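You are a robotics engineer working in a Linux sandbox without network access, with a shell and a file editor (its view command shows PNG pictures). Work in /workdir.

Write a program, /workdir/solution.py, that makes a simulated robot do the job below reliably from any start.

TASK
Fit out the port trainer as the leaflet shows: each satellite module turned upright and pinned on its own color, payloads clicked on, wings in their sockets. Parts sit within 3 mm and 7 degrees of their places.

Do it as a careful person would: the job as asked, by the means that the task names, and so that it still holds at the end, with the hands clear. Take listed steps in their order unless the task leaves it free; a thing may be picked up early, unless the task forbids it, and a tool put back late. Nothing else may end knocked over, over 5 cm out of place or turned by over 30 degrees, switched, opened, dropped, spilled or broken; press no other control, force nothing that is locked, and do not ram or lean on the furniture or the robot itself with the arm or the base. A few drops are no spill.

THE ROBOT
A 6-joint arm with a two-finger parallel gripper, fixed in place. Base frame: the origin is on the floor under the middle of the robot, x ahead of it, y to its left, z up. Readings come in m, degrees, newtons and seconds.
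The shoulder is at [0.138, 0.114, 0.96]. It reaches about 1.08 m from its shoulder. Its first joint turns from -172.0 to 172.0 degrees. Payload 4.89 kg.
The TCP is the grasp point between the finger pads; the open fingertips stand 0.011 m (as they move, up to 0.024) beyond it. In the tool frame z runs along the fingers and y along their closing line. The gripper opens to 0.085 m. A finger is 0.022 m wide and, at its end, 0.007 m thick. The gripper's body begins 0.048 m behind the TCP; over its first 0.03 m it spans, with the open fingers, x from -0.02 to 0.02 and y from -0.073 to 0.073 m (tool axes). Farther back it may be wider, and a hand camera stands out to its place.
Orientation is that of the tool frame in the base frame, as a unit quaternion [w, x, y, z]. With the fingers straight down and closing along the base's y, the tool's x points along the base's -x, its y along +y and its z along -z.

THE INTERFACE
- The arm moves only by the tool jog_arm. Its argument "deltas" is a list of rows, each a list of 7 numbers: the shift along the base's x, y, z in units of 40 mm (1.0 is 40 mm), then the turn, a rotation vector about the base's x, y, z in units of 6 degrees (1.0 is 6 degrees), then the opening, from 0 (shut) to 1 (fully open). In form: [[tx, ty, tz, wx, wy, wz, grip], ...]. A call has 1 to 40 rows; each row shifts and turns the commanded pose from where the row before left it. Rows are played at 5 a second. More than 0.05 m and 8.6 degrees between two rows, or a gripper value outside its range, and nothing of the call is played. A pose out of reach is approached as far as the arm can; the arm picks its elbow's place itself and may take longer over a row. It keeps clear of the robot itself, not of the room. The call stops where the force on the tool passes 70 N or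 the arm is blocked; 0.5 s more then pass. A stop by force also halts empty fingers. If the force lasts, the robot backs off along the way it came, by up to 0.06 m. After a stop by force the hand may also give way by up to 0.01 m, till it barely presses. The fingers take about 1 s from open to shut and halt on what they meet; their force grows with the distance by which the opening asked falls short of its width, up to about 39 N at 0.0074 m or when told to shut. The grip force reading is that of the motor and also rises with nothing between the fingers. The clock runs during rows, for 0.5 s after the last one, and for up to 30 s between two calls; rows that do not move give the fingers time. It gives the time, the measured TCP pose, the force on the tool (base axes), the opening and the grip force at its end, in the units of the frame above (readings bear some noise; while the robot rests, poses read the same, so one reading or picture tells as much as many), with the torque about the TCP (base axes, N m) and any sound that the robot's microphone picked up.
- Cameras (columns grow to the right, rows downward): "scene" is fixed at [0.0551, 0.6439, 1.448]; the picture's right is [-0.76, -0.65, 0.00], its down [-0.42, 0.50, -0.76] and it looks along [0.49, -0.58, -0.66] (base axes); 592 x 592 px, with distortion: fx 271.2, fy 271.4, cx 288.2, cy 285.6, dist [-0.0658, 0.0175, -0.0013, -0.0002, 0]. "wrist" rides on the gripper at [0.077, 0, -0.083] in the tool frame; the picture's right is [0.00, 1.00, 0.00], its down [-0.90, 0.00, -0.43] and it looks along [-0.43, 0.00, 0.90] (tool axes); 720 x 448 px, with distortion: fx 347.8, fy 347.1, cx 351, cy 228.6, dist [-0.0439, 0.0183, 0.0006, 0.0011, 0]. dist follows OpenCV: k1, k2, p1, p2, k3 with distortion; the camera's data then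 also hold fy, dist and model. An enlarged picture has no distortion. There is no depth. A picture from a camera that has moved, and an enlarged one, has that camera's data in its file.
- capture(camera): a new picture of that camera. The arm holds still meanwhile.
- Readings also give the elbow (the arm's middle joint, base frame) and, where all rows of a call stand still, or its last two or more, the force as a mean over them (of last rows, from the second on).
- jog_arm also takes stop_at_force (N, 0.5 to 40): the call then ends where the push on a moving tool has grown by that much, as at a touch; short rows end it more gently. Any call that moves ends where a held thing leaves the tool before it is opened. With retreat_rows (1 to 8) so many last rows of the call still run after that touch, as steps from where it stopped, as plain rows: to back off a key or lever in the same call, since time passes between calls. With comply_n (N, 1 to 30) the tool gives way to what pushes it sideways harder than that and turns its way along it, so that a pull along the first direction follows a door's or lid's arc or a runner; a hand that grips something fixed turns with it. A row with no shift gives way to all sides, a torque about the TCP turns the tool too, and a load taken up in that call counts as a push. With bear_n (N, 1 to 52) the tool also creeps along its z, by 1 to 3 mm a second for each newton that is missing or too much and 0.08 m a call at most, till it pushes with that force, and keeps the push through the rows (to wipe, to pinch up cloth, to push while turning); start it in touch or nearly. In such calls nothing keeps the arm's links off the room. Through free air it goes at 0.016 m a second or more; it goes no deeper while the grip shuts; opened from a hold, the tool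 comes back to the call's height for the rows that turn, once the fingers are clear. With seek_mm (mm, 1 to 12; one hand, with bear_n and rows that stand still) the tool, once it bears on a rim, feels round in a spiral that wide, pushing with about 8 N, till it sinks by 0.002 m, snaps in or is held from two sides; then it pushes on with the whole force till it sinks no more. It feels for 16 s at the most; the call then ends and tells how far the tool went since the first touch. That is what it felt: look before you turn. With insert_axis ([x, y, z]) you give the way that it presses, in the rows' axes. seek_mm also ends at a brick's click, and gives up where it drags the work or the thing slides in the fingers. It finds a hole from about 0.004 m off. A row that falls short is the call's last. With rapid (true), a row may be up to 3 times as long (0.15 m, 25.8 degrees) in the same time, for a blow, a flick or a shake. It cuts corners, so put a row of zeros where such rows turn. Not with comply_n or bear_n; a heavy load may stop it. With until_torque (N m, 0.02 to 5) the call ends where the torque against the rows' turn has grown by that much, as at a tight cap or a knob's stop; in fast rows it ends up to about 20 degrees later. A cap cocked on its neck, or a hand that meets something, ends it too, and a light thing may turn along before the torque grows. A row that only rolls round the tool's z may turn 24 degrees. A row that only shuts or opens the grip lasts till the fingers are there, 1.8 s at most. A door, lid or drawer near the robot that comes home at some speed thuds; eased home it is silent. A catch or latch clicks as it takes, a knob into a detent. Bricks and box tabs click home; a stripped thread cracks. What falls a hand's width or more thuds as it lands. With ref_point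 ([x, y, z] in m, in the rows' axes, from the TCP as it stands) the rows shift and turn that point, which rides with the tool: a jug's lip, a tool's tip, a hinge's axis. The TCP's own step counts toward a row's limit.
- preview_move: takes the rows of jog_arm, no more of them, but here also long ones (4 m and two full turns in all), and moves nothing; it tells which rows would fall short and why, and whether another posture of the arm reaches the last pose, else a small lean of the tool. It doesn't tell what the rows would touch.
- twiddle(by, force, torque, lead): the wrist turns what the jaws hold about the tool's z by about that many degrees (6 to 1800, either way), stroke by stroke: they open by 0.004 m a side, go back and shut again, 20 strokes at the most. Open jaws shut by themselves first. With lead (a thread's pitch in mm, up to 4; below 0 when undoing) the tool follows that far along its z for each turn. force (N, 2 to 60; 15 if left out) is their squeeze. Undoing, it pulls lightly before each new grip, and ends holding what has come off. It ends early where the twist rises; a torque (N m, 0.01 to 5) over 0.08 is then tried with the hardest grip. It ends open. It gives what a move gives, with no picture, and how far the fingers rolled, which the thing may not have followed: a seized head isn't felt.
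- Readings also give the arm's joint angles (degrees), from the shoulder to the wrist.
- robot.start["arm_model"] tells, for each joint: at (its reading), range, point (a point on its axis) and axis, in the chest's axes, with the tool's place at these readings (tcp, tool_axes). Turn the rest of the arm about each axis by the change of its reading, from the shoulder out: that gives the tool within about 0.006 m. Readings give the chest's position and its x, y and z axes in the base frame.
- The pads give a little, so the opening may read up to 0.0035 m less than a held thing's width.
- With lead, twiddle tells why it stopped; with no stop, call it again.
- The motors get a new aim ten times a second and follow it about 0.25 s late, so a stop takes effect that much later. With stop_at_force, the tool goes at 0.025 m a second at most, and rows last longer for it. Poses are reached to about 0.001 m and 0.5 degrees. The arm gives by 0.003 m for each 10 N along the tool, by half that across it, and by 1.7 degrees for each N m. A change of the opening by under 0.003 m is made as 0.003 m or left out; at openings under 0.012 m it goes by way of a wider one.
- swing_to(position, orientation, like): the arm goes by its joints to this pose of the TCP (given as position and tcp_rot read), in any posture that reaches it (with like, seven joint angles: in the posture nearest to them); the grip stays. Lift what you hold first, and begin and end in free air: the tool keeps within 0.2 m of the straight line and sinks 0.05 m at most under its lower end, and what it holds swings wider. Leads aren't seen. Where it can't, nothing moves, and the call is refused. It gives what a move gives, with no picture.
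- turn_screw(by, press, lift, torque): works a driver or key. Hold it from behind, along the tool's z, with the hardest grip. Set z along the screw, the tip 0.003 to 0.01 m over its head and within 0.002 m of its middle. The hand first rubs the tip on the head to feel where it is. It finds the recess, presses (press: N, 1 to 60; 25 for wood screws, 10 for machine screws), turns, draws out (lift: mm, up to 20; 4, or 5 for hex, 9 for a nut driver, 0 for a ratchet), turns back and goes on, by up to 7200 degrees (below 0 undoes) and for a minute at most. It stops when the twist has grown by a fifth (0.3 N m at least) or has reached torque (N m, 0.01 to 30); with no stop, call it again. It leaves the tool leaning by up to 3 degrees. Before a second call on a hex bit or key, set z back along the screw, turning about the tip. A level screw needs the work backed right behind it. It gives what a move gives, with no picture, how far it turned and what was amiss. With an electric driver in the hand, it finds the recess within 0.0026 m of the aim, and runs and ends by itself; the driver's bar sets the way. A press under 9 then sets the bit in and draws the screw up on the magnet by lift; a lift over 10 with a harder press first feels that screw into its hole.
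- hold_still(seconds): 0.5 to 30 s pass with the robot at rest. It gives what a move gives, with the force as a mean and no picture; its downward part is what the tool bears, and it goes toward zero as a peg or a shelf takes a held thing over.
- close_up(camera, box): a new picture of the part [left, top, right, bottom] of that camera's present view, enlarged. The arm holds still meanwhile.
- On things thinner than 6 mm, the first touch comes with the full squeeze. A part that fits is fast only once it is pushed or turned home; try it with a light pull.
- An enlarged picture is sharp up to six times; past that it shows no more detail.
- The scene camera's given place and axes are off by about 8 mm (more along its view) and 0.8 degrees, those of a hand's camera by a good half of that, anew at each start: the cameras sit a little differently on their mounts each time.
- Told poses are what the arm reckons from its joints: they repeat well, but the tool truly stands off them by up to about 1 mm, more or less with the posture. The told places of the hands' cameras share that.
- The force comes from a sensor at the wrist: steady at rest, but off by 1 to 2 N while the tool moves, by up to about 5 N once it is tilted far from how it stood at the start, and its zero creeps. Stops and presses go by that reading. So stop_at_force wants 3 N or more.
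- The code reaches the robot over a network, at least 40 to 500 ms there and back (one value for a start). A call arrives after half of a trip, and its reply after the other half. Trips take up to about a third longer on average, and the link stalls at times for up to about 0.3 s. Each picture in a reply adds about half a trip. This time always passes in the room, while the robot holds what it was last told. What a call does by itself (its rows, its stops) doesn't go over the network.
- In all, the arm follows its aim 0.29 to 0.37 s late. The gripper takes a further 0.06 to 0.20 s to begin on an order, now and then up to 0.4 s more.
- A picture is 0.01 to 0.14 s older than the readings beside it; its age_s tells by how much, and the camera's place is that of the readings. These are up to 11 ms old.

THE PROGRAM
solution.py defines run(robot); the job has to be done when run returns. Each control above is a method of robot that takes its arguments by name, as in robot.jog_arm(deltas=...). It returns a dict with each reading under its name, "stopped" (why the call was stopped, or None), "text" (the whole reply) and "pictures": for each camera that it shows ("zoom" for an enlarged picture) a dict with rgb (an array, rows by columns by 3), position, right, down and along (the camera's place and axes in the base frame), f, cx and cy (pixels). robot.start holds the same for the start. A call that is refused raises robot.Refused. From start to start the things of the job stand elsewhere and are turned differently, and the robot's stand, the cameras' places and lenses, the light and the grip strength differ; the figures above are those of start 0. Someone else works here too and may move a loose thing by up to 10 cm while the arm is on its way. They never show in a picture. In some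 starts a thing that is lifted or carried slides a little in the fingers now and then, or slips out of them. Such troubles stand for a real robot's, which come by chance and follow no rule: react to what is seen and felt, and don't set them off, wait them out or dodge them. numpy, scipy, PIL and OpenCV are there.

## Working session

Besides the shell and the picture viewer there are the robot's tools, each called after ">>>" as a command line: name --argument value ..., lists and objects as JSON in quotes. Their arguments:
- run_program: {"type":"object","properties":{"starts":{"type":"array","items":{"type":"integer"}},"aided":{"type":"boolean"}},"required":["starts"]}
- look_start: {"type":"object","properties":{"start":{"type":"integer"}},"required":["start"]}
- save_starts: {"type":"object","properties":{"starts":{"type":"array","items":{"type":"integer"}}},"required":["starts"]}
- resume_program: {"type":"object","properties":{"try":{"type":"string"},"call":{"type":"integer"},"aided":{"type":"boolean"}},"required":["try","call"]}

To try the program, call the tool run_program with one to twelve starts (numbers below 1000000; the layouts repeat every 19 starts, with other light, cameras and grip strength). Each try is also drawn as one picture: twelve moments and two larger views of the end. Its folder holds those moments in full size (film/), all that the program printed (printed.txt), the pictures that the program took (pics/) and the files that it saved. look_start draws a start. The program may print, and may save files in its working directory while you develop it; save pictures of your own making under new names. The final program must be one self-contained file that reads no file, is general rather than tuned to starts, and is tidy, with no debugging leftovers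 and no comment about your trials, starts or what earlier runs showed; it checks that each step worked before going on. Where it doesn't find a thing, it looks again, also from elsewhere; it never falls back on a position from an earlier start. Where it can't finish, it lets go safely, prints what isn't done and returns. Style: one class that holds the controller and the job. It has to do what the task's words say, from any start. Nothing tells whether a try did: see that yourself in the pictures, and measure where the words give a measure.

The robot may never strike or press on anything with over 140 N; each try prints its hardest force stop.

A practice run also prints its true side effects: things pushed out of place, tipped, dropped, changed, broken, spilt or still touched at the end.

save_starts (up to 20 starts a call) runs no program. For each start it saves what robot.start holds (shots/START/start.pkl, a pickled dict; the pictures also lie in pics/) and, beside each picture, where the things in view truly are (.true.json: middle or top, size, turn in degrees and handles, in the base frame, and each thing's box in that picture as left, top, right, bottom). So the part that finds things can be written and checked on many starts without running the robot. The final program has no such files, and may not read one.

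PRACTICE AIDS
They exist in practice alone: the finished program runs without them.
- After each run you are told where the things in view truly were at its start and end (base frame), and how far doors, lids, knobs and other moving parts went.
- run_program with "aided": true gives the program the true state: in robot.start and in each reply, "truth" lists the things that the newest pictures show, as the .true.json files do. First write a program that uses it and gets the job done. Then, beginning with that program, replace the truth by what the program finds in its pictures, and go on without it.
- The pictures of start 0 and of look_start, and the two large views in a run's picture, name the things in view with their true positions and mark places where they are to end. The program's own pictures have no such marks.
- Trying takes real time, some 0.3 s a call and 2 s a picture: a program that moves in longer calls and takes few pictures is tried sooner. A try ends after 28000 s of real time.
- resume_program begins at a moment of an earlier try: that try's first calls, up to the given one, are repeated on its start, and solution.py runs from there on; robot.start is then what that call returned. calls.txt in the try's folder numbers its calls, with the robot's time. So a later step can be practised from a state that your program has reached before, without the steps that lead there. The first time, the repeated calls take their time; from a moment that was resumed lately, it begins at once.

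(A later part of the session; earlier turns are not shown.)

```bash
        starts = []
        for view in views:
            guesses = guess_poses(view, part.form, part.paints, rests, others, plausible)
            starts += [pose for score, pose in guesses[:8] if score > 0.25]
        starts = [pose for pose in starts if self.free(part, shift(0, 0, 3) @ pose, others)]
        return best_fit(part.clues, part.form, starts, ON_A_SURFACE, others)

    def identify(self, views):
        """Places the missing parts that show in the views; the plainer kinds first, as they explain more."""
        for group in (self.kit.modules, self.kit.wings, self.kit.pins, self.kit.payloads[::-1]):
            for part in group:
                if any(part is other for other in self.missing()):
                    score, pose = self.spot(part, views)
                    log('spot', part.name, score, pose)  #DEV
                    if score > SURE:
                        part.pose, part.clues = pose, []

    def review(self, view):
        """Drops the poses of loose parts that a new view contradicts, and looks in it for all that are missing."""
        for part in self.parts:
            if part.pose is not None and not part.fitted and distance(view.pose, part.pose) < 480:
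                others = self.bodies(part)
                if share_shown(view, part.form, part.pose, others) > 0.7 and agreement([view], part.form, part.pose, others) < SURE:
                    score = best_fit([view], part.form, [part.pose], ON_A_SURFACE, others)[0]
                    log('review', part.name, score)  #DEV
                    if score < 0.35:
                        self.lose(part, part.pose)
        for part in self.missing():
            part.clues = part.clues[-7:] + [view]
        self.identify([view])

    def search(self, part):
        """Looks for a missing part: first where it was last, then all over the bench."""
        stops = []
        if part.last_seen is not None:
            stops += [(np.array([*part.last_seen[:2], self.bench]), 380, yaw, tilt) for yaw, tilt in ((0, -10), (60, 5), (-60, 5))]
        side = 1 if part.form.name == "module" else -1
        stops += [(carry(self.trainer.pose, (x, y * side, 0)), 420, yaw * side, tilt) for x, y, yaw, tilt in (
            (170, 350, 60, 0), (170, 250, -40, 0), (-100, 450, 40, 0), (-130, 100, 0, -10), (120, 0, 0, -20),
            (150, -330, -40, 0), (-100, -400, 0, -10))]
        for stop in stops:
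            self.review(self.look(*stop))
            if part.pose is not None:
                return
        part.given_up = True

    def place_of(self, part):
        return (part.host or self.trainer).pose @ part.seat

    def aligned(self, part, pose, goal):
        """The goal, turned within the part's symmetry to be nearest to the pose."""
        if part.turns is ANY_TURN:
            return frame(pose[:3, 0], goal[:3, 2], goal[:3, 3])
        return max((goal @ roll for roll in part.turns), key=lambda option: option[:3, 0] @ pose[:3, 0])

    def seated(self, part):
        miss = twist_to(part.pose, self.aligned(part, part.pose, self.place_of(part)))
        log('seated?', part.name, miss)  #DEV
        return norm(miss[:3]) < 2 and norm(miss[3:]) < 5

    # ------------------------------------------------------------ planning

    def standoff(self, tool):
        """Where the hand waits before it reaches for this pose."""
        return tool @ shift(0, 0, -68 / max(-tool[2, 2], 0.5))

    def stance(self, part, pose, hold, bodies, seating=False):
        """The cost and the tool pose of the best way to have the part at this pose by this hold."""
        options = [(awkwardness(tool), tool) for tool in (pose @ roll @ hold.tool for roll in part.turns)]
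        best = (np.inf, None)
        for cost, tool in sorted(options, key=first):
            if cost + 0.4 >= best[0] or cost == np.inf:
                break
            out = pose[:3, 2] if seating else Z
            checks = [(tool, round(hold.width)), (tool, hold.opening)]
            checks += [(step, hold.opening) for step in line(tool, self.standoff(tool), 18)]
            checks += [(shift(out * far) @ tool, round(hold.width)) for far in (20, 45)]
            gap = np.inf
            for step, opening in checks:
                gap = min(gap, self.clearance(step, opening, bodies))
                if gap < 1.5:
                    break
            else:
                best = min(best, (cost + 5 / (gap + 1), tool), key=first)
        return best

    def carry_plan(self, part, source, target, bodies, memo, seating):
        """The cheapest single hold that takes the part from one pose to another."""
        def stance(pose, hold, seats):
            key = (pose.tobytes(), id(hold))
            if key not in memo:
                memo[key] = self.stance(part, pose, hold, bodies, seats)
            return memo[key]

        best = Record(cost=np.inf)
        for cost, hold in sorted(((hold.risk + (hold.fitting if seating else 0), hold) for hold in part.grips), key=first):
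            if cost >= best.cost:
                break
            pick_cost, pick = stance(source, hold, False)
            if cost + pick_cost < best.cost:
                place_cost, place = stance(target, hold, seating)
                if cost + pick_cost + place_cost < best.cost:
                    best = Record(cost=cost + pick_cost + place_cost, part=part, hold=hold, pick=pick, place=place, seating=seating)
        return best

    def free_spots(self, part, near):
        """Empty places on the bench, the roomiest and handiest first."""
        spots = carry(self.trainer.pose, [(x, y, 0) for x in range(-170, 131, 30) for y in range(-540, 541, 30)])
        room = np.min([gap_to(form.bulk, carry(inverse(pose), spots + 10 * Z)) for form, pose in self.bodies(part)], axis=0)
        cost = -2 * np.minimum(room, 130) + 0.3 * norm(spots - near, axis=1) + 0.5 * abs(norm(spots[:, :2], axis=1) - 680)
        chosen = []
        for spot in spots[room > 60][np.argsort(cost[room > 60])]:
            if all(norm(spot - other) > 80 for other in chosen):
                chosen.append(spot)
        return chosen[:3]

    def resting_places(self, part, near):
        rests = [rest for rest in part.rests[::2] if stays(part, rest)]
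        return [[shift(spot) @ rest for rest in rests] for spot in self.free_spots(part, near)]

    def plan(self, part):
        """The next carry on the part's way: to its seat, to a place to grip it anew, or of a part that blocks it."""
        bodies, memo = self.bodies(part), {}
        seat = self.place_of(part) @ shift(0, 0, part.left_out)
        best = self.carry_plan(part, part.pose, seat, bodies, memo, True)
        if best.cost < 6:
            return best
        for rests in self.resting_places(part, part.pose[:3, 3]):
            for rest in rests:
                move = self.carry_plan(part, part.pose, rest, bodies, memo, False)
                if move.cost + 3 < best.cost:
                    nearer_upright = angle(rest[:3, 2], Z) < angle(part.pose[:3, 2], Z) - 30
                    move.cost += 3 + min(self.carry_plan(part, rest, seat, bodies, memo, True).cost, 30 if nearer_upright else np.inf)
                    best = min(best, move, key=lambda plan: plan.cost)
            if best.cost < 12:
                break
        if best.cost < np.inf:
            return best
        loose = [other for other in self.parts if other is not part and other.pose is not None and not other.fitted]
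        for other in sorted(loose, key=lambda other: distance(other.pose, part.pose))[:5]:
            if any(self.stance(part, part.pose, hold, self.bodies(part, other))[0] < np.inf for hold in part.grips):
                memo = {}
                for rests in self.resting_places(other, other.pose[:3, 3]):
                    moves = [self.carry_plan(other, other.pose, rest, self.bodies(other), memo, False) for rest in rests]
                    best = min(moves, key=lambda plan: plan.cost)
                    if best.cost < np.inf:
                        return best
        raise RuntimeError(f"the {part.name} cannot be gripped where it lies")

    # ------------------------------------------------------------ handling

    def pick(self, plan):
        """Takes up the part, unless a last look shows that the plan no longer suits."""
        part, hold = plan.part, plan.hold
        self.travel(self.standoff(plan.pick))
        if self.opening != hold.opening:
            self.set_fingers(hold.opening)
        view = self.capture()
        score, pose = best_fit([view], part.form, [part.pose], ON_A_SURFACE, self.bodies(part))
        log('pick', part.name, score, twist_to(part.pose, pose), pose)  #DEV
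        show('pick', [view], [(part.form, pose)])  #DEV
        planned, part.pose = part.pose, pose
        if score < 0.4:
            self.lose(part, pose)
        self.review(view)
        if score < 0.4 or any(not other.given_up for other in self.missing()):
            return
        tool = pose @ inverse(planned) @ plan.pick
        if min(self.clearance(step, hold.opening, self.bodies(part)) for step in line(self.tool, tool, 12)) < 0.8:
            log('not clear')  #DEV
            return
        if self.feel(tool @ shift(0, 0, -6), 8, 5):
            self.feel(tool, 6, 2)
        log('reached', twist_to(tool, self.tool))  #DEV
        if distance(self.tool, tool) > 3:
            self.glide(self.standoff(tool))
            raise RuntimeError(f"the fingers met something on the way to the {part.name}")
        self.set_fingers(0)
        log('width', self.width)  #DEV
        if not -4.5 < self.width - hold.width < 3:
            self.set_fingers(hold.opening)
            self.glide(self.standoff(tool))
            raise RuntimeError(f"the fingers missed the {part.name}")
        self.held, part.pose = Record(part=part, hold=hold, at=inverse(self.tool) @ pose), None
        self.glide(shift(0, 0, 25) @ self.tool, 8)

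    def sight_load(self, view):
        """Measures how the held part sits in the fingers."""
        part, others = self.held.part, self.bodies()
        freedom = IN_THE_FINGERS @ np.kron(np.eye(2), self.tool[:3, :3].T)
        score, pose = best_fit([view], part.form, [self.tool @ self.held.at], freedom, others)
        log('load', part.name, score, twist_to(self.held.at, inverse(self.tool) @ pose), self.width)  #DEV
        if score < 0.65 or distance(pose, self.tool @ self.held.at) > 2:
            slides = product(range(-10, 11, 5), range(-10, 21, 5), range(-24, 25, 8))
            starts = [self.tool @ shift(x, 0, z + 12) @ turn(Y, tilt) @ shift(0, 0, -12) @ self.held.at for x, z, tilt in slides]
            score, pose = max((score, pose), best_fit([view], part.form, starts, freedom, others, 4), key=first)
            log('load again', score, twist_to(self.held.at, inverse(self.tool) @ pose))  #DEV
        show('load', [view], [(part.form, pose)] + others)  #DEV
        if score > 0.3:
            self.held.at = inverse(self.tool) @ pose
        return score > 0.3

    def release(self):
        part, hold = self.held.part, self.held.hold
        part.pose, self.held = self.tool @ self.held.at, None
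        self.set_fingers(hold.opening)
        self.glide(self.tool @ shift(0, 0, -50), 12)

    def put_down(self, tool):
        """Sets the held part on the bench, with the hand about at this pose."""
        part = self.held.part
        rest = tool @ inverse(self.held.hold.tool)
        self.travel(shift(0, 0, 65) @ tool)
        self.sight_load(self.capture())
        tool = rest @ inverse(self.held.at)
        if self.feel(shift(0, 0, 4) @ tool, 6, 5):
            self.feel(shift(0, 0, -3) @ tool, 3)
        self.release()

    def aim(self):
        """The tool pose that seats the held part, from a picture of both the part and its seat."""
        part = self.held.part
        host = part.host or self.trainer
        mouth = self.place_of(part) @ shift(0, 0, part.form.corners[:, 2].min() + part.depth)
        view = self.capture(np.vstack([carry(self.tool @ self.held.at, part.form.corners), mouth[:3, 3] + 35 * CUBE]))
        if not self.sight_load(view):
            raise RuntimeError(f"the {part.name} does not show in the fingers")
        pose = self.tool @ self.held.at
        base, matched = fit_pose([view], host.form, host.pose, SLIGHTLY, self.bodies(host) + [(part.form, pose)], 2)
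        log('host', matched, twist_to(host.pose, base))  #DEV
        seat = (base if matched > 0.5 and distance(base, host.pose) < 2.5 else host.pose) @ part.seat
        return self.aligned(part, pose, seat) @ inverse(self.held.at)

    def insert(self, tool):
        """Brings the held part to its seat, with the hand about at this pose, and presses it in."""
        part, opening = self.held.part, self.held.hold.opening
        out = self.place_of(part)[:3, 2]
        self.travel(shift(out * (part.depth + HOVER - part.left_out)) @ tool)
        for attempt in range(3):
            tool = self.aim()

            def short_by(gap):
                return shift(out * gap) @ tool

            self.glide(short_by(part.depth + 7), 4)
            if self.feel(short_by(part.depth + 3), 6, 2):
                log('before', twist_to(short_by(part.depth + 3), self.tool))  #DEV
                self.feel(short_by(part.depth - 5), 10)
            entered = part.depth - (self.tool - tool)[:3, 3] @ out
            log('entered', entered, twist_to(short_by(part.depth - entered), self.tool))  #DEV
            if entered > 2.5:
                break
            self.glide(short_by(part.depth + HOVER), 5)
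        else:
            raise RuntimeError(f"the {part.name} does not go in")
        if part.left_out:
            self.feel(short_by(part.left_out), part.press, 2)
        else:
            self.feel(short_by(-14), part.press)
        log('pressed', twist_to(tool, self.tool))  #DEV
        self.release()

    def push_home(self, pin):
        """Pushes a pin in the rest of the way with the side of the shut fingers."""
        seat = self.place_of(pin)
        out = seat[:3, 2]
        home = frame(out, -Z, seat[:3, 3] + out * (7.8 + 11) + Z * (fingertip(0) - 6))
        proud = (pin.pose - seat)[:3, 3] @ out
        self.set_fingers(0)
        self.glide(shift(out * (proud + 8) + 35 * Z) @ home)
        if self.feel(shift(out * (proud + 8)) @ home, 8, 5) and self.feel(shift(out * 4) @ home, 25, 2.5):
            self.feel(shift(out * -6) @ home, pin.press)
        log('pushed', twist_to(home, self.tool))  #DEV
        pin.pose = seat @ shift(0, 0, max((self.tool - home)[:3, 3] @ out, 0))
        back = shift(out * 6) @ self.tool
        self.play(line(self.tool, back, 3) + line(back, shift(45 * Z) @ back, 15))

    def check(self, part):
        """Looks whether a part is in its seat."""
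        view, others = self.capture(), self.bodies(part)
        seat = self.aligned(part, part.pose, self.place_of(part))
        score, pose = best_fit([view], part.form, [seat, part.pose], IN_A_SEAT, others, reach=3)
        log('check', part.name, score)  #DEV
        show('check', [view], [(part.form, pose)] + others)  #DEV
        part.pose = pose
        part.fitted = score > 0.3 and self.seated(part)
        if score <= 0.3:
            self.lose(part, pose)

    # ------------------------------------------------------------ the whole job

    def advance(self, part):
        """One carry on the part's way to its seat."""
        for other in self.missing():
            if other.pose is None and (other is part or not other.given_up):
                self.search(other)
        if part.pose is None:
            raise RuntimeError(f"the {part.name} is not in sight")
        plan = self.plan(part)
        log('plan', plan.part.name, plan.cost, 'lean', plan.hold.lean, plan.hold.width, plan.seating, joints_for(plan.pick), joints_for(plan.place))  #DEV
        self.pick(plan)
        if self.held and plan.seating:
            self.insert(plan.place)
            if part.left_out:
                self.push_home(part)
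            self.check(part)
        elif self.held:
            self.put_down(plan.place)

    def fit(self, part):
        for _ in range(8):
            checkpoint(self)  #DEV
            if part.fitted:
                return
            try:
                self.advance(part)
            except RuntimeError as trouble:
                print(f"Trying again: {trouble}.")
                log('TROUBLE', trouble)  #DEV
                if self.held:
                    raise
                self.rise()

    def run(self):
        if not restore(self):  #DEV
            self.survey()  #DEV
        for part in self.parts:
            self.fit(part)
        self.rise()
        print([part.name for part in self.parts if not part.fitted])


def run(robot):
    robot = Recorder(robot)  #DEV
    Fitter(robot).run()
EOF
python - <<'EOF'
s=open('/workdir/src/a_geom.py').read()
s=s.replace('''def hidden(bodies''','''def gap_within(form, pose, points, margins, limit):
    """The least gap between a body and balls about the points, as far as it is under the limit."""
    offsets = points - carry(pose, form.middle)
    near = np.einsum("nd,nd->n", offsets, offsets) < (form.radius + margins + max(limit, 0)) ** 2
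    if not near.any():
        return limit
    points, margins = carry(inverse(pose), points[near]), margins[near]
    near = (abs(points - form.middle) - np.ptp(form.corners, axis=0) / 2).max(1) - margins < limit
    return (gap_to(form.bulk, points[near]) - margins[near]).min(initial=limit)


def hidden(bodies''').replace('first = itemgetter(0)','CUBE = np.array(list(product((-1, 1), repeat=3)))\nfirst = itemgetter(0)')
open('/workdir/src/a_geom.py','w').write(s)
s=open('/workdir/src/b_models.py').read()
s=s.replace('SOCKETS = (30, -30)\n','SOCKETS = (30, -30)\nWINDOW = -690\n')
open('/workdir/src/b_models.py','w').write(s)
s=open('/workdir/src/c_vision.py').read()
s=s.replace('lens=lens, told=told, pose=told, hand=[], maps={})','white=white, lens=lens, told=told, pose=told,\n                  hand=[], maps={})')
s=s.replace('''def sample(image''','''def box_around(view, points):
    """A part of the view, in the view's own proportions, that holds the points."""
    pixels, whole = project(view, points)[0], np.array(view.rgb.shape[1::-1])
    size = whole * min((np.ptp(pixels, axis=0) / whole).max() + 0.08, 1)
    corner = np.clip((pixels.min(0) + pixels.max(0) - size) / 2, 0, whole - size)
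    return [int(value) for value in (*corner, *(corner + size))]


def sample(image''')
open('/workdir/src/c_vision.py','w').write(s)
s=open('/workdir/src/d_arm.py').read()
s=s.replace('FULL_OPENING = 85','ARM_RADIUS = 48\nFULL_OPENING = 85').replace('[-168, 168]])','[-172, 172]])')
s=s.replace('''def fingertip(''','''def awkwardness(tool):
    """A cost for working at this pose: it grows with the tool's tilt and near the ends of the joints' ranges."""
    joints = joints_for(tool) if tool[2, 2] < -0.2 else None
    if joints is None:
        return np.inf
    spare = abs(JOINT_RANGE - joints[:, None]).min(1)
    if spare.min() < 4:
        return np.inf
    return 1.5 * (1 + tool[2, 2]) + 0.4 * (joints[5] / 170) ** 2 + ramp(spare, 16, 4).sum()


def sweep(start, goal, arc, pace, present_joints):
    """Poses at half pace from start to goal, the tool turning as it would if each joint moved evenly.

    With arc 0 the TCP goes straight, with 1 as the joints would take it. Empty where the goal is out of reach.
    """
    begin, end = joints_for(start), joints_for(goal)
    begin = present_joints if begin is None else begin
    if end is None:
        return []
    count = 2
    while True:
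        poses = [start]
        for share in (1 - np.cos(np.linspace(0, np.pi, 2 * count + 1)[1:-1])) / 4 + np.arange(1, 2 * count) / (4 * count):
            pose = arm_at(begin + share * (end - begin))[0]
            pose[:3, 3] = arc * pose[:3, 3] + (1 - arc) * (start + share * (goal - start))[:3, 3]
            poses.append(pose)
        poses.append(goal)
        steps = np.array([twist_to(a, b) for a, b in zip(poses[::2], poses[2::2])])
        excess = max(norm(steps[:, :3], axis=1).max() / pace, norm(steps[:, 3:], axis=1).max() / 8.2)
        if excess <= 1:
            return poses[1:]
        count = int(count * excess) + 1


def fingertip(''')
s=s.replace('''def sweep(start, goal, arc, pace, present_joints):''','def sweep(start, goal, arc, pace):').replace('''    begin = present_joints if begin is None else begin
    if end is None:''','''    if begin is None or end is None:''').replace('Empty where the goal is out of reach','Empty where an end is out of reach')
open('/workdir/src/d_arm.py','w').write(s)
s=open('/workdir/src/f_job.py').read()
s=s.replace('sweep(a, b, arc, pace, self.joints)','sweep(a, b, arc, pace)').replace('''        self.joints = np.delete(reply["joint angles"], 2)\n''','')
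s=s.replace('side = 1 if part.form.name == "module" else -1','side = 1 if any(part is module for module in self.kit.modules) else -1')
s=s.replace('rests = [rest for rest in part.rests[::2] if stays(part, rest)]\n        return [[shift(spot) @ rest for rest in rests]','return [[shift(spot) @ rest for rest in part.rests[::2]]')
s=s.replace('for level in (0, DECK) for rest in part.rests]','for level in (0, DECK) for rest in part.rests + part.racked]')
open('/workdir/src/f_job.py','w').write(s)
s=open('/workdir/src/e_parts.py').read()
s=s.replace('depth, press, host=None):','depth, press, host=None, racked=(), left_out=0):').replace('press=press, host=host, pose=None,','press=press, host=host, racked=list(racked), left_out=left_out,\n                  pose=None,')
s=s.replace('''resting(form, 120) + resting(form, 90) + resting(form, 82),
                    ANY_TURN, grips, seat, 43, 12)''','''resting(form, 90) + resting(form, 82), ANY_TURN, grips, seat, 43, 12,
                    racked=resting(form, 120), left_out=20)''')
s=s.replace('''    rests = resting(form, 0, height=6, headings=range(-90, 90, 15)) + resting(form, 92.9)
    return new_part(name, form, ["navy"], rests, HALF_TURNS, grips, station(azimuth, SOCKET_RADIUS, SOCKET_TOP - 12), 12, 25)''','''    return new_part(name, form, ["navy"], resting(form, 92.9), HALF_TURNS, grips, station(azimuth, SOCKET_RADIUS, SOCKET_TOP - 12),
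                    12, 25, racked=resting(form, 0, height=6, headings=range(-90, 90, 15)))''')
open('/workdir/src/e_parts.py','w').write(s)
EOF
cat > src/z_dev.py <<'EOF'


import pickle as _pk, time as _tm, os as _os
_D = Record(calls=0, clock=0.0, t0=_tm.time(), truth=None, quiet=False, n=0, resume=None)
def _fmt(a):
    if isinstance(a, np.ndarray) and a.shape == (4, 4):
        return '<%s z%s x%.0f>' % (_fmt(a[:3, 3]), '(%.0f,%.0f)' % (angle(a[:3, 2], Z), heading(a[:3, 2])), heading(a[:3, 0]))
    if isinstance(a, (np.ndarray, list, tuple)): return '[' + ' '.join('%.1f' % v if isinstance(v, (float, np.floating)) else _fmt(v) for v in a) + ']'
    if isinstance(a, (float, np.floating)): return '%.2f' % a
    return str(a)
def log(*a):
    s = '%d %.0fs ' % (_D.calls, _D.clock) + ' '.join(map(_fmt, a))
    if _D.quiet: print(s)
    else: open('log.txt', 'a').write(s + '\n')
def show(name, views, bodies):
    if _D.quiet: return
    ims = []
    for v in views:
        im = np.clip(v.rgb, 0, 255).astype(np.uint8)
        for i, (f, p) in enumerate(bodies):
            for q in visible_edges(v, f, p, bodies[:i] + bodies[i + 1:]).pixels.round().astype(int):
                im[q[1], q[0]] = (255, 0, 255) if i == 0 else (0, 255, 0)
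        ims.append(im)
    cv2.imwrite('o%03d_%s.png' % (_D.calls, name), np.vstack(ims)[:, :, ::-1])
def _state(s):
    return dict(trainer=s.trainer.pose, furniture=[(f.corners, p) for f, p in s.furniture], bench=s.bench, mount=s.mount, white=s.white, opening=s.opening, tool=s.tool, width=s.width,
                parts=[{k: getattr(p, k) for k in ('pose', 'last_seen', 'fitted', 'given_up')} for p in s.parts])
def checkpoint(s):
    if not _D.quiet: _pk.dump(_state(s), open('state%03d.pkl' % _D.calls, 'wb'))
def restore(s, d=None):
    d = d or (_D.resume and _pk.loads(_D.resume))
    if not d: return False
    s.trainer.pose = d['trainer']
    for k in ('bench', 'mount', 'white', 'opening'): setattr(s, k, d[k])
    s.furniture = []
    for c, p in d['furniture']:
        h, l = c[:, 2].max(), np.ptp(c[:, 1])
        s.furniture.append((leaflet_shape() if h > 100 else wing_rack_shape(l - 54) if h > 17 else pin_rack_shape(l - 46), p))
    for p, q in zip(s.parts, d['parts']): vars(p).update(q)
    return True
class Recorder:
    def __init__(self, robot): self.r = robot; self.start = robot.start; self.Refused = robot.Refused
    def __getattr__(self, name):
        def call(**k):
            out = getattr(self.r, name)(**k); _D.calls += 1; _D.clock = out.get('clock', _D.clock)
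            _pk.dump((_D.calls, name, k, {a: b for a, b in out.items() if a != 'pictures'}), open('replies.pkl', 'ab'))
            extra = [l for l in out['text'].split('\n') if 'sound' in l or 'heard' in l]
            if out['stopped'] or extra: log('   reply', out['stopped'], extra, out.get('contact_force'))
            return out
        return call
EOF
cat > dev/build.sh <<'EOF'
#!/bin/bash
# build.sh [statefile]  -> dev solution ; build.sh final -> clean solution
cd /workdir
if [ "$1" = final ]; then cat src/[a-y]_*.py | grep -v '#DEV' | sed 's/#FINAL //' > solution.py
else cat src/[a-z]_*.py > solution.py
  if [ -n "$1" ]; then python -c "print('_D.resume =',repr(open('$1','rb').read()))" >> solution.py; fi
fi
python -m py_compile solution.py && wc -l solution.py
EOF
chmod +x dev/build.sh; dev/build.sh
sed -i "s/shift(c+\[-18,0,-10.3\])@turn(Y,60)/shift(c+[-18,0,-10.2])@turn(Y,-120)/" dev/lib.py
cat >> dev/lib.py <<'EOF'
_D.quiet=True
def offline(i):
    """A Fitter placed in layout i with true poses"""
    f=Fitter(Record(start=pickle.load(open(f'/workdir/shots/{i}/start.pkl','rb'))))
    L=layout(i); tp=L[-1][1]; f.trainer.pose=tp
    for p in f.kit.modules+f.kit.payloads: p.pose=next((q for k,q in L if k==p.name.split()[0]),None)
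    for k,p in enumerate(f.kit.pins): p.pose=tp@shift(-153,-266-36*k,10.8)@turn(Y,-120)
    for k,p in enumerate(f.kit.wings): p.pose=tp@shift(55,-268-84*k,6)
    f.furniture=[(leaflet_shape(),tp@shift(285,60,0)@turn(Z,5)),(pin_rack_shape(108),tp@shift(-153,-320,0)),(wing_rack_shape(84),tp@shift(55,-310,0))]
    return f
EOF
cat > dev/t_plan.py <<'EOF'
exec(open('/workdir/dev/lib.py').read())
for i in map(int,sys.argv[1:]):
    f=offline(i); out=[]; T=time.time()
    def go(goal):
        r=f.route(goal); f.tool=goal
        return 'NOROUTE' if r is None else ''
    for p in f.parts:
        if p.pose is None: out.append(p.name+' unknown'); continue
        for k in range(4):
            t=time.time()
            try: plan=f.plan(p)
            except RuntimeError as e: out.append('FAIL '+str(e)); break
            t=time.time()-t; q=plan.part
            f.opening=f.width=plan.hold.opening; s=go(f.standoff(plan.pick))
            f.held=Record(part=q,hold=plan.hold,at=inverse(plan.pick)@q.pose); q.pose=None; f.opening=0; f.width=plan.hold.width; f.tool=shift(0,0,25)@plan.pick
            s+=go(shift(f.place_of(q)[:3,2]*(q.depth+HOVER-q.left_out))@plan.place if plan.seating else shift(0,0,65)@plan.place).lower()
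            q.pose=f.place_of(q) if plan.seating else plan.place@f.held.at; f.held=None; f.tool=plan.place@shift(0,0,-50); f.opening=f.width=plan.hold.opening
            out.append(f"{q.name[:2]+q.name.split()[-1][0]}{'' if plan.seating else '>'}:{plan.hold.lean}/{plan.cost:.1f}{s}"+(f'({t:.0f}s)' if t>3 else ''))
            if plan.seating: q.fitted=True; break
    print(i,' '.join(out),f'{time.time()-T:.0f}s',flush=True)
EOF
export OMP_NUM_THREADS=1 OPENBLAS_NUM_THREADS=1; (python dev/t_plan.py 0 1 2 3 4 5 6 7 8 9 > /tmp/a.txt 2>&1 &  python dev/t_plan.py 10 11 12 13 14 15 16 17 18 > /tmp/b.txt 2>&1; wait); cat /tmp/a.txt /tmp/b.txt
```

```text
1401 solution.py
0 grm>:-105/7.4 grm:-45/2.9 blm:-30/2.9 gom:-45/2.9 pum:-60/3.2 grp:100/2.8 blp:100/2.8 gop:100/2.7 pup:100/2.7 tet:0/0.4 tht:0/0.5 did:0/0.5 lew:0/0.7 riw:0/0.6 14s
1 grm:-60/3.4 blm:45/4.3 gom:-30/2.8 pum>:-105/7.1 pum:-45/2.7 grp:100/2.8 blp:100/2.8 gop:100/2.7 pup:100/2.7 tet:0/0.6 tht:0/0.5 did:0/0.7 lew:0/0.6 riw:0/0.6 14s
2 grm>:-90/7.0 grm:-45/2.9 blm:-45/3.5 gom:-30/2.8 pum:-60/3.2 grp:100/2.9 blp:100/2.8 gop:100/2.7 pup:100/2.7 tet:0/0.5 tht:0/0.4 did:0/0.5 lew:0/0.7 riw:0/0.6 15s
3 grm>:90/7.3 grm:-30/2.8 blm:-45/3.8 gom:-45/3.6 pum:-75/4.3 grp:100/2.8 blp:100/2.9 gop:100/2.7 pup:100/2.7 tet:0/0.5 tht:0/0.4 did:0/0.5 lew:0/0.6 riw:0/0.6 17s
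4 grm>:-90/6.9 grm:-45/2.9 blm:-45/3.9 gom:-30/2.9 pum>:-90/6.5 pum:-30/2.5 grp:100/2.8 blp:100/2.8 gop:100/2.7 pup:100/2.7 tet:0/0.5 tht:0/0.5 did:0/0.5 lew:0/0.7 riw:0/0.6 17s
5 grm>:-105/7.2 grm:-45/2.8 blm:-45/3.2 gom:-45/3.1 pum:-75/4.2 tht>:0/0.4(4s) grp:100/2.8 blp:100/2.8 gop:100/2.7 pup:100/2.7 tet:0/0.4 tht:0/0.4 did:0/0.6 lew:0/0.7 riw:0/0.6 21s
6 grm:-45/2.8 blm:60/5.6 gom:-30/2.9 pum:-45/2.8 grp:100/3.0 blp:100/2.8 gop:100/3.2 pup:100/2.8 tet:-15/2.8noroute tht:0/0.4 did:-30/3.4 lew:0/0.9 riw:-30/1.9 14s
7 grm>:-120/7.7 grm:-30/2.6 blm:-45/3.3 gom:-45/3.1 pum>:-105/7.2 pum:-45/2.7 grp:100/2.8 blp:100/2.8 gop:100/2.7 pup:100/2.7 tet:0/0.4 tht:-15/0.6 did:0/0.5 lew:0/0.6 riw:0/0.6 23s
8 grm>:-105/7.3 grm:-45/2.9 blm:45/4.3 gom:-30/2.8 pum>:-90/7.2 pum:-45/2.7 grp:100/2.8 blp:100/2.8 gop:100/2.7 pup:100/2.7 tet:0/0.4 tht:0/0.6 did:0/0.5 lew:0/0.6 riw:0/0.6 19s
9 grm>:-90/6.8 grm:-30/2.7 blm:45/4.3 gom:-45/4.0 pum:-45/2.8 grp:100/2.9 blp:100/2.8 gop:100/2.8 pup:100/2.7 tet:0/0.6 tht:0/0.6 did:0/0.5 lew:0/0.7 riw:0/0.6 23s
10 grm>:-90/7.0 grm:-45/2.9 blm:45/4.3 gom:-30/2.9 FAIL the purple module cannot be gripped where it lies grp:100/2.9 blp:100/2.8 gop:100/2.7 pup:100/2.1 tet:0/0.5 tht:0/0.4 did:0/0.6 lew:0/0.7 riw:0/0.6 14s
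11 FAIL the green module cannot be gripped where it lies blm:45/4.3 gom:-45/3.4 pum>:-105/7.2 pum:-45/2.7 grp:100/2.2 blp:100/2.8 gop:100/2.7 pup:100/2.7 did>:0/0.7(12s) lew>:-45/5.7(11s) lew>:-90/6.0(11s) lew>:-90/6.0(11s) tht:0/0.4 did:0/0.5 tet>:0/0.4(5s) riw>:-45/5.6 tet>:0/0.3(4s) tet>:0/0.3(4s) riw:45/8.4 84s
12 grm>:-105/7.1 grm:-30/2.6 blm:45/4.3 gom:-45/3.1 pum>:-90/6.6 pum:-30/2.5 grp:100/2.8 blp:100/2.8 gop:100/2.7 pup:100/2.7 tet:0/0.7 tht:-30/1.3 did:0/0.5 lew:0/0.7 riw:0/0.6 20s
13 grm>:-120/7.7 grm:-30/2.6 blm:-45/3.6 gom:-45/2.9 pum>:-105/7.1 pum:-45/2.7 grp:100/2.8 blp:100/2.8 gop:100/2.7 pup:100/2.7 tet:0/0.7 tht:-15/1.9 did:0/0.5 lew:0/0.6 riw:0/0.6 21s
14 grm>:-105/7.6 grm:-45/2.9 blm:45/4.3 gom:-45/2.9 pum>:-105/7.0 pum:-30/2.5 grp:100/2.9 blp>:105/8.3 blp:90/2.0 gop>:105/8.2 gop:90/1.9 pup:100/2.8 tet:0/0.4 tht:-15/1.1 lew>:-45/5.7 did:-45/4.0 riw>:-45/5.7(4s) riw>:90/6.0(4s) riw>:90/6.0(4s) riw>:90/6.0(5s) lew>:-90/6.0 lew>:-90/6.0 lew>:-90/6.0 lew>:-90/6.0 54s
15 grm>:-90/6.9 grm:-45/2.9 blm:45/4.4 gom:-45/3.4 pum:-75/4.4 grp:100/2.8 blp:100/2.9 gop:100/2.7 pup:100/2.7 tet:0/0.5 tht:0/0.4 did:0/0.6 lew:0/0.6 riw:0/0.6 17s
16 blm>:90/1.0 blm>:90/1.0 blm>:90/1.0 blm>:90/1.0 blm:45/4.3 gom:-30/2.8 FAIL the purple module cannot be gripped where it lies grp:100/2.2 blp:100/2.9 gop:100/2.7 pup:100/2.1 riw>:-45/6.0(8s) riw>:90/6.0(10s) riw>:90/6.0(10s) riw>:90/6.0(10s) tht:0/0.5 did:0/0.5 lew:0/0.4 tet>:0/0.4(4s) tet>:0/0.3(4s) tet>:0/0.3(4s) tet>:0/0.3(4s) 75s
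17 grm>:-90/7.4 grm:-45/3.0 blm:-45/4.1 gom:-30/2.8 pum:-75/4.0 grp:100/2.8 blp:100/2.8 gop:100/2.7 pup:100/2.7 tet:0/0.5 tht:0/0.8 did:0/0.6 lew:0/0.6 riw:0/0.6 15s
18 grm>:-105/7.4 grm:-45/2.9 blm:-30/2.9 gom:-45/3.2 pum>:-90/6.9 pum:-30/2.5 grp:100/2.8 blp:100/2.8 tht>:0/0.4 gop:100/2.7 pup:100/2.7 tet:0/0.4 tht:0/0.4 did:-15/0.7 lew:0/0.6 riw:0/0.6 17s
```

>>> run_program --starts '[0,1,2,4]' --aided true

```text
start 0: the program crashed; ended at 942 s after 314 calls; force stops 0; side effects: pt pin1 is still touched; picture: runs/007_start0/film.png
truly, at the start (base frame, m): blue satellite module middle [0.603, 0.513, 0.757], turned -100.0 degrees; lock pin middle [0.61, -0.166, 0.761], turned -90.0 degrees; purple satellite module middle [0.774, 0.316, 0.757], turned 51.0 degrees; lock pin middle [0.61, -0.202, 0.761], turned -90.0 degrees; gold satellite module middle [0.63, 0.321, 0.757], turned -144.0 degrees; lock pin middle [0.61, -0.238, 0.761], turned -90.0 degrees; green satellite module middle [0.846, 0.464, 0.757], turned 124.0 degrees; lock pin middle [0.61, -0.274, 0.761], turned -90.0 degrees; solar wing middle [0.8, -0.168, 0.81], turned -90.0 degrees; solar wing middle [0.8, -0.252, 0.81], turned -90.0 degrees; dish antenna middle [0.856, -0.066, 0.762], turned -168.0 degrees; model thruster middle [0.581, -0.336, 0.761], turned -173.0 degrees; model telescope middle [0.617, -0.074, 0.768], turned -164.0 degrees
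truly, at the end (base frame, m): blue satellite module middle [0.745, 0.188, 0.834], turned -180.0 degrees; purple satellite module middle [0.669, 0.144, 0.834], turned 60.0 degrees; lock pin middle [0.745, 0.248, 0.809], turned 180.0 degrees; gold satellite module middle [0.669, 0.056, 0.834], turned 120.0 degrees; green satellite module middle [0.745, 0.012, 0.834], turned 0.0 degrees; solar wing middle [0.8, -0.168, 0.81], turned -90.0 degrees; solar wing middle [0.8, -0.252, 0.81], turned -90.0 degrees; model thruster middle [0.581, -0.336, 0.761], turned -173.0 degrees; model telescope middle [0.617, -0.074, 0.768], turned -164.0 degrees; leaflet middle [1.045, 0.2, 0.873], turned -79.0 degrees
truly, parts that move: second window handle turns from 0 (shut) to 90 (open) degrees: 0 at the start, 0 to 0 on the way, 0 at the end
Trying again: the green pin is not in sight.
Trying again: the green pin is not in sight.
Trying again: the green pin is not in sight.
Trying again: the green pin is not in sight.
Trying again: the green pin is not in sight.
Trying again: the green pin is not in sight.
Trying again: the green pin is not in sight.
Trying again: the blue pin does not go in.
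Traceback (most recent call last):
  File "solution.py", line 1351, in run
    Fitter(robot).run()
    ~~~~~~~~~~~~~~~~~^^
  File "solution.py", line 1344, in run
    self.fit(part)
    ~~~~~~~~^^^^^^
  File "solution.py", line 1332, in fit
    self.advance(part)
    ~~~~~~~~~~~~^^^^^^
  File "solution.py", line 1319, in advance
    self.insert(plan.place)
    ~~~~~~~~~~~^^^^^^^^^^^^
  File "solution.py", line 1271, in insert
    raise RuntimeError(f"the {part.name} does not go in")
RuntimeError: the blue pin does not go in

start 1: the program crashed; ended at 353 s after 112 calls; force stops 0; side effects: none; picture: runs/007_start1/film.png
truly, at the start (base frame, m): blue satellite module middle [0.614, 0.621, 0.757], turned -42.0 degrees; lock pin middle [0.61, -0.066, 0.761], turned -90.0 degrees; purple satellite module middle [0.857, 0.475, 0.757], turned 96.0 degrees; lock pin middle [0.61, -0.102, 0.761], turned -90.0 degrees; gold satellite module middle [0.591, 0.354, 0.757], turned -115.0 degrees; lock pin middle [0.61, -0.138, 0.761], turned -90.0 degrees; green satellite module middle [0.616, 0.48, 0.757], turned 80.0 degrees; lock pin middle [0.61, -0.174, 0.761], turned -90.0 degrees; solar wing middle [0.8, -0.068, 0.81], turned -90.0 degrees; solar wing middle [0.8, -0.152, 0.81], turned -90.0 degrees; dish antenna middle [0.582, 0.165, 0.762], turned -17.0 degrees; model thruster middle [0.663, 0.026, 0.761], turned 71.0 degrees; model telescope middle [0.92, -0.207, 0.768], turned -142.0 degrees
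truly, at the end (base frame, m): blue satellite module middle [0.745, 0.288, 0.834], turned 0.0 degrees; lock pin middle [0.61, -0.066, 0.761], turned -90.0 degrees; purple satellite module middle [0.857, 0.475, 0.757], turned 96.0 degrees; lock pin middle [0.61, -0.102, 0.761], turned -90.0 degrees; gold satellite module middle [0.597, 0.346, 0.757], turned -94.0 degrees; lock pin middle [0.61, -0.138, 0.761], turned -90.0 degrees; green satellite module middle [0.745, 0.112, 0.834], turned -180.0 degrees; lock pin middle [0.61, -0.174, 0.761], turned -90.0 degrees; solar wing middle [0.8, -0.068, 0.81], turned -90.0 degrees; dish antenna middle [0.582, 0.165, 0.762], turned -17.0 degrees; model thruster middle [0.663, 0.026, 0.761], turned 71.0 degrees; leaflet middle [0.982, 0.141, 0.873], turned -109.0 degrees
truly, parts that move: second window handle turns from 0 (shut) to 90 (open) degrees: 0 at the start, 0 to 0 on the way, 0 at the end
Trying again: the way is not clear.
Traceback (most recent call last):
  File "solution.py", line 1351, in run
    Fitter(robot).run()
    ~~~~~~~~~~~~~~~~~^^
  File "solution.py", line 1344, in run
    self.fit(part)
    ~~~~~~~~^^^^^^
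  File "solution.py", line 1332, in fit
    self.advance(part)
    ~~~~~~~~~~~~^^^^^^
  File "solution.py", line 1319, in advance
    self.insert(plan.place)
    ~~~~~~~~~~~^^^^^^^^^^^^
  File "solution.py", line 1254, in insert
    self.travel(shift(out * (part.depth + HOVER - part.left_out)) @ tool)
    ~~~~~~~~~~~^^^^^^^^^^^^^^^^^^^^^^^^^^^^^^^^^^^^^^^^^^^^^^^^^^^^^^^^^^
  File "solution.py", line 863, in travel
    raise RuntimeError("the way is not clear")
RuntimeError: the way is not clear

start 2: the program crashed; ended at 108 s after 27 calls; force stops 0; side effects: none; picture: runs/007_start2/film.png
truly, at the start (base frame, m): blue satellite module middle [0.606, 0.409, 0.757], turned -86.0 degrees; lock pin middle [0.61, -0.216, 0.761], turned -90.0 degrees; purple satellite module middle [0.723, 0.273, 0.757], turned 74.0 degrees; lock pin middle [0.61, -0.252, 0.761], turned -90.0 degrees; gold satellite module middle [0.578, 0.255, 0.757], turned -119.0 degrees; lock pin middle [0.61, -0.288, 0.761], turned -90.0 degrees; green satellite module middle [0.803, 0.378, 0.757], turned 112.0 degrees; lock pin middle [0.61, -0.324, 0.761], turned -90.0 degrees; solar wing middle [0.8, -0.218, 0.81], turned -90.0 degrees; solar wing middle [0.8, -0.302, 0.81], turned -90.0 degrees; dish antenna middle [0.671, -0.464, 0.762], turned 146.0 degrees; model thruster middle [0.893, -0.094, 0.761], turned -38.0 degrees; model telescope middle [0.837, -0.141, 0.768], turned 94.0 degrees
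truly, at the end (base frame, m): blue satellite module middle [0.606, 0.409, 0.757], turned -86.0 degrees; lock pin middle [0.61, -0.216, 0.761], turned -90.0 degrees; purple satellite module middle [0.723, 0.273, 0.757], turned 74.0 degrees; lock pin middle [0.61, -0.252, 0.761], turned -90.0 degrees; gold satellite module middle [0.578, 0.255, 0.757], turned -119.0 degrees; lock pin middle [0.61, -0.288, 0.761], turned -90.0 degrees; green satellite module middle [0.803, 0.378, 0.757], turned 112.0 degrees; lock pin middle [0.61, -0.324, 0.761], turned -90.0 degrees; solar wing middle [0.8, -0.218, 0.81], turned -90.0 degrees; solar wing middle [0.8, -0.302, 0.81], turned -90.0 degrees; dish antenna middle [0.671, -0.464, 0.762], turned 146.0 degrees; model thruster middle [0.893, -0.094, 0.761], turned -38.0 degrees; model telescope middle [0.837, -0.141, 0.768], turned 94.0 degrees; leaflet middle [1.041, 0.075, 0.873], turned -88.0 degrees
truly, parts that move: second window handle turns from 0 (shut) to 90 (open) degrees: 0 at the start, 0 to 0 on the way, 0 at the end
Trying again: the way is not clear.
Traceback (most recent call last):
  File "solution.py", line 1351, in run
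    Fitter(robot).run()
    ~~~~~~~~~~~~~~~~~^^
  File "solution.py", line 1344, in run
    self.fit(part)
    ~~~~~~~~^^^^^^
  File "solution.py", line 1332, in fit
    self.advance(part)
    ~~~~~~~~~~~~^^^^^^
  File "solution.py", line 1324, in advance
    self.put_down(plan.place)
    ~~~~~~~~~~~~~^^^^^^^^^^^^
  File "solution.py", line 1229, in put_down
    self.travel(shift(0, 0, 65) @ tool)
    ~~~~~~~~~~~^^^^^^^^^^^^^^^^^^^^^^^^
  File "solution.py", line 863, in travel
    raise RuntimeError("the way is not clear")
RuntimeError: the way is not clear

start 4: the program crashed; ended at 183 s after 55 calls; force stops 0; side effects: none; picture: runs/007_start4/film.png
truly, at the start (base frame, m): blue satellite module middle [0.602, 0.453, 0.757], turned -78.0 degrees; lock pin middle [0.61, -0.166, 0.761], turned -90.0 degrees; purple satellite module middle [0.811, 0.402, 0.757], turned 85.0 degrees; lock pin middle [0.61, -0.202, 0.761], turned -90.0 degrees; gold satellite module middle [0.666, 0.347, 0.757], turned -127.0 degrees; lock pin middle [0.61, -0.238, 0.761], turned -90.0 degrees; green satellite module middle [0.757, 0.525, 0.757], turned 100.0 degrees; lock pin middle [0.61, -0.274, 0.761], turned -90.0 degrees; solar wing middle [0.8, -0.168, 0.81], turned -90.0 degrees; solar wing middle [0.8, -0.252, 0.81], turned -90.0 degrees; dish antenna middle [0.876, -0.045, 0.762], turned -7.0 degrees; model thruster middle [0.619, -0.026, 0.761], turned -35.0 degrees; model telescope middle [0.669, -0.102, 0.768], turned 97.0 degrees
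truly, at the end (base frame, m): blue satellite module middle [0.602, 0.453, 0.757], turned -78.0 degrees; lock pin middle [0.61, -0.166, 0.761], turned -90.0 degrees; purple satellite module middle [0.811, 0.402, 0.757], turned 85.0 degrees; lock pin middle [0.61, -0.202, 0.761], turned -90.0 degrees; gold satellite module middle [0.666, 0.347, 0.757], turned -127.0 degrees; lock pin middle [0.61, -0.238, 0.761], turned -90.0 degrees; green satellite module middle [0.607, 0.554, 0.757], turned 70.0 degrees; lock pin middle [0.61, -0.274, 0.761], turned -90.0 degrees; solar wing middle [0.8, -0.168, 0.81], turned -90.0 degrees; solar wing middle [0.8, -0.252, 0.81], turned -90.0 degrees; dish antenna middle [0.876, -0.045, 0.762], turned -7.0 degrees; model thruster middle [0.619, -0.026, 0.761], turned -35.0 degrees; model telescope middle [0.669, -0.102, 0.768], turned 97.0 degrees
Trying again: the way is not clear.
Traceback (most recent call last):
  File "solution.py", line 1351, in run
    Fitter(robot).run()
    ~~~~~~~~~~~~~~~~~^^
  File "solution.py", line 1344, in run
    self.fit(part)
    ~~~~~~~~^^^^^^
  File "solution.py", line 1332, in fit
    self.advance(part)
    ~~~~~~~~~~~~^^^^^^
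  File "solution.py", line 1324, in advance
    self.put_down(plan.place)
    ~~~~~~~~~~~~~^^^^^^^^^^^^
  File "solution.py", line 1229, in put_down
    self.travel(shift(0, 0, 65) @ tool)
    ~~~~~~~~~~~^^^^^^^^^^^^^^^^^^^^^^^^
  File "solution.py", line 863, in travel
    raise RuntimeError("the way is not clear")
RuntimeError: the way is not clear
```

```bash
cd /workdir; wc -l src/*; cut -c1-190 runs/007_start0/log.txt | grep -v 'spot green pin' | head -120; tail -3 runs/007_start{1,2,4}/log.txt | cut -c1-250
```

```text
  209 src/a_geom.py
   99 src/b_models.py
  312 src/c_vision.py
  105 src/d_arm.py
   71 src/e_parts.py
  555 src/f_job.py
   50 src/z_dev.py
 1401 total
3 9s trainer 0.83 [742.9 101.1 740.0]
11 30s cal [745.6 100.8 740.2] [-1.1 1.4 0.2 -0.0 0.0 -0.1] leaflet [301.9 106.3 -0.6 -0.5 -0.3 10.4]
19 48s spot green module 0.84 <[849.2 466.9 757.8] z(90,34) x-48>
19 48s spot blue module 0.91 <[599.0 514.3 757.5] z(90,170) x-131>
19 48s spot gold module 0.84 <[627.7 324.6 757.0] z(90,126) x-113>
19 48s spot purple module 0.80 <[777.1 314.0 757.4] z(90,-39) x-117>
19 48s spot left wing 0.49 <[801.2 -166.9 746.4] z(0,-87) x1>
19 48s spot right wing 0.49 <[801.2 -166.9 746.4] z(0,-87) x1>
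19 48s spot blue pin 0.69 <[593.1 -165.6 750.9] z(120,-179) x1>
19 48s spot gold pin 0.68 <[593.2 -201.6 750.7] z(120,-179) x0>
19 48s spot purple pin 0.67 <[593.3 -237.6 750.5] z(120,-180) x0>
19 48s spot dish 0.84 <[856.8 -64.5 741.1] z(0,-128) x3>
19 48s spot thruster 0.60 <[582.7 -335.3 740.0] z(0,-149) x2>
19 48s spot telescope 0.64 <[617.2 -73.5 740.0] z(0,85) x1>
21 82s spot left wing 0.00 None
21 82s spot right wing 0.00 None
23 88s spot left wing 0.00 <[649.6 257.8 748.4] z(93,6) x-174>
23 88s spot right wing 0.00 <[649.6 257.8 748.4] z(93,6) x-174>
25 94s spot left wing 0.37 <[801.0 -167.0 746.8] z(0,168) x-0>
25 94s spot right wing 0.37 <[801.0 -167.0 746.8] z(0,168) x-0>
27 101s spot left wing 0.37 <[800.9 -167.0 746.8] z(0,-173) x-0>
27 101s spot right wing 0.37 <[800.9 -167.0 746.8] z(0,-173) x-0>
29 108s spot left wing 0.00 None
29 108s spot right wing 0.00 None
31 112s spot left wing 0.00 None
31 112s spot right wing 0.00 None
33 116s spot left wing 0.00 None
33 116s spot right wing 0.00 None
35 123s spot left wing 0.00 None
35 123s spot right wing 0.00 None
37 128s spot left wing 0.00 <[650.5 257.1 748.6] z(93,5) x-175>
37 128s spot right wing 0.00 <[650.5 257.1 748.6] z(93,5) x-175>
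39 134s spot left wing 0.31 <[801.1 -167.1 746.5] z(0,166) x-0>
39 134s spot right wing 0.31 <[801.1 -167.1 746.5] z(0,166) x-0>
41 141s spot left wing 0.28 <[801.1 -167.0 746.5] z(0,-176) x-1>
41 141s spot right wing 0.28 <[801.1 -167.0 746.5] z(0,-176) x-1>
43 148s spot left wing 0.00 None
43 148s spot right wing 0.00 None
45 152s spot left wing 0.00 None
45 152s spot right wing 0.00 None
47 156s spot left wing 0.00 None
47 156s spot right wing 0.00 None
47 156s plan green module 7.51 lean -105 50.50 False [21.3 65.3 48.8 128.8 86.9 -12.3] [31.3 73.4 28.1 101.1 105.0 91.4]
50 163s pick green module 0.97 [0.7 -0.4 -0.6 0.0 -0.0 0.5] <[849.9 466.5 757.2] z(90,34) x-37>
50 163s spot left wing 0.00 None
50 163s spot right wing 0.00 None
52 168s reached [-0.4 0.1 0.1 0.0 0.1 0.1]
53 170s width 49.90
56 177s load green module 0.56 [1.7 0.6 -0.7 -0.3 -0.3 -0.3] 49.90
56 177s load again 0.56 [1.7 0.6 -0.7 -0.3 -0.3 -0.3]
58 185s    reply stopped in row 8: the force on the tool changed by as much as was asked; the commanded pose now lies on the row's line, as far along as the tool got [] [0.8 0.9 0.6]
60 188s plan green module 2.93 lean -45 50.50 True [15.5 74.3 32.5 93.1 46.8 70.2] [4.8 43.4 84.9 123.6 134.8 96.7]
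62 193s pick green module 0.96 [0.3 -0.5 -0.7 -0.1 -0.0 -0.2] <[784.9 520.2 756.6] z(90,-60) x-37>
62 193s spot left wing 0.00 None
62 193s spot right wing 0.00 None
64 199s reached [-0.1 0.1 -0.1 0.3 0.0 -0.2]
65 201s width 49.90
68 210s load green module 0.65 [0.9 -0.1 -1.7 0.0 -0.1 0.3] 49.90
68 210s host 0.68 [-0.5 0.4 -0.1 0.0 0.0 0.1]
70 213s before [0.4 -0.5 -0.1 -0.3 0.2 0.3]
71 215s entered 4.69 [-0.6 0.6 0.0 0.0 -0.2 -0.2]
72 219s    reply stopped in row 17: the force on the tool changed by as much as was asked; the commanded pose now lies on the row's line, as far along as the tool got [] [0.4 1.0 2.5]
72 219s pressed [0.1 0.7 0.5 -0.1 -0.2 -0.2]
75 223s check green module 0.73
75 223s seated? green module [0.3 -0.7 0.0 0.5 -0.1 -0.1]
75 223s plan blue module 2.87 lean -30 50.50 True [47.7 61.1 91.5 195.2 137.1 -141.6] [-6.1 37.6 88.7 122.7 60.2 -97.2]
78 234s pick blue module 0.93 [-0.2 0.9 -0.4 -0.0 0.0 0.2] <[598.8 515.2 757.1] z(90,170) x-138>
78 234s spot left wing 0.03 <[663.2 260.9 746.3] z(0,-13) x45>
78 234s spot right wing 0.03 <[663.2 260.9 746.3] z(0,-13) x45>
80 242s reached [-0.2 0.0 -0.5 0.1 0.1 0.2]
81 244s width 49.90
84 252s load blue module 0.82 [-0.6 -1.1 0.8 0.4 0.2 -0.3] 49.90
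84 252s host 0.98 [0.4 -0.1 -0.2 -0.0 0.0 -0.0]
86 255s before [0.4 0.6 -0.1 0.2 0.2 -0.3]
87 258s entered 4.52 [0.2 -0.3 0.0 -0.3 -0.2 0.3]
88 262s    reply stopped in row 18: the force on the tool changed by as much as was asked; the commanded pose now lies on the row's line, as far along as the tool got [] [0.3 -1.0 0.1]
88 262s pressed [0.4 -0.5 0.5 -0.0 0.0 0.2]
91 265s check blue module 0.92
91 265s seated? blue module [-0.3 0.4 0.0 -0.0 -0.0 -0.2]
91 265s plan gold module 2.93 lean -45 50.50 True [33.8 47.4 96.3 145.9 135.0 -93.5] [-21.3 29.4 129.4 190.7 56.4 -41.6]
93 271s pick gold module 0.92 [0.1 0.6 -0.0 -0.0 0.2 -0.1] <[627.8 325.3 757.0] z(90,126) x-146>
93 271s spot left wing 0.00 None
93 271s spot right wing 0.00 None
95 277s reached [0.9 -0.0 0.7 0.2 0.4 0.2]
96 279s width 49.90
99 288s load gold module 0.70 [0.4 -0.5 0.9 0.5 -0.1 -0.0] 49.90
99 288s host 0.95 [-0.4 -0.4 0.0 -0.1 0.0 0.1]
101 291s before [-0.3 0.3 0.2 -0.1 -0.0 0.1]
102 293s entered 4.83 [-0.1 -0.0 0.0 -0.0 0.1 0.2]
103 298s    reply stopped in row 18: the force on the tool changed by as much as was asked; the commanded pose now lies on the row's line, as far along as the tool got [] [0.2 0.4 -1.4]
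103 298s pressed [0.2 -0.5 -0.3 0.0 -0.1 0.1]
106 301s check gold module 0.70
106 301s seated? gold module [-0.2 0.5 0.1 0.2 0.2 0.4]
106 301s plan purple module 3.18 lean -60 50.50 True [6.9 62.9 47.9 89.0 68.9 42.2] [15.4 44.3 119.3 214.3 128.0 26.8]
108 308s pick purple module 0.96 [0.3 -0.6 -0.4 -0.1 0.0 0.1] <[777.4 313.4 757.0] z(90,-39) x-107>
108 308s spot left wing 0.00 None
108 308s spot right wing 0.00 None
110 314s reached [0.2 0.3 0.3 -0.1 0.2 -0.2]
111 316s width 49.90
114 324s load purple module 0.61 [-2.7 0.9 5.1 0.2 1.7 0.2] 49.90
114 324s load again 0.61 [-2.7 0.9 5.1 0.2 1.6 0.2]
114 324s host 0.88 [-0.5 0.1 0.1 -0.0 0.0 0.0]
116 330s before [0.0 0.1 0.3 0.1 -0.1 0.0]
117 332s entered 5.08 [0.1 0.1 0.0 -0.2 0.3 0.1]
118 337s    reply stopped in row 18: the force on the tool changed by as much as was asked; the commanded pose now lies on the row's line, as far along as the tool got [] [0.0 2.6 -1.1]
118 337s pressed [0.2 -0.2 0.1 -0.1 -0.2 -0.1]
121 340s check purple module 0.69
121 340s seated? purple module [0.7 -0.3 0.2 0.3 0.2 1.3]
121 340s plan green pin 2.80 lean 100 16 True [-37.4 29.2 128.8 174.1 77.6 -36.5] [-10.9 37.7 89.4 129.0 99.8 -101.1]
124 347s pick green pin 0.78 [-0.3 0.0 -0.3 0.0 0.0 -0.9] <[592.7 -165.6 750.6] z(120,-180) x0>
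124 347s spot left wing 0.22 <[723.2 -168.4 745.9] z(0,73) x43>
124 347s spot right wing 0.22 <[723.2 -168.4 745.9] z(0,73) x43>
126 354s reached [0.0 0.4 0.2 -0.1 -0.0 0.0]
127 356s width 16.10
130 363s load green pin 0.77 [-1.9 -0.5 0.7 0.1 1.6 -0.1] 16.10
130 363s load again 0.83 [-2.7 -0.4 1.4 0.0 21.5 -0.2]
130 363s host 0.92 [-0.3 0.1 0.3 -0.0 0.0 -0.0]
132 368s before [0.3 0.0 0.6 0.1 0.3 0.1]
133 370s entered 4.94 [-0.6 -0.0 -0.4 0.0 -0.4 -0.3]
134 373s    reply stopped in row 9: the force on the tool changed by as much as was asked; the commanded pose now lies on the row's line, as far along as the tool got [] [0.2 -1.9 -0.5]tail: option used in invalid context -- 3
```

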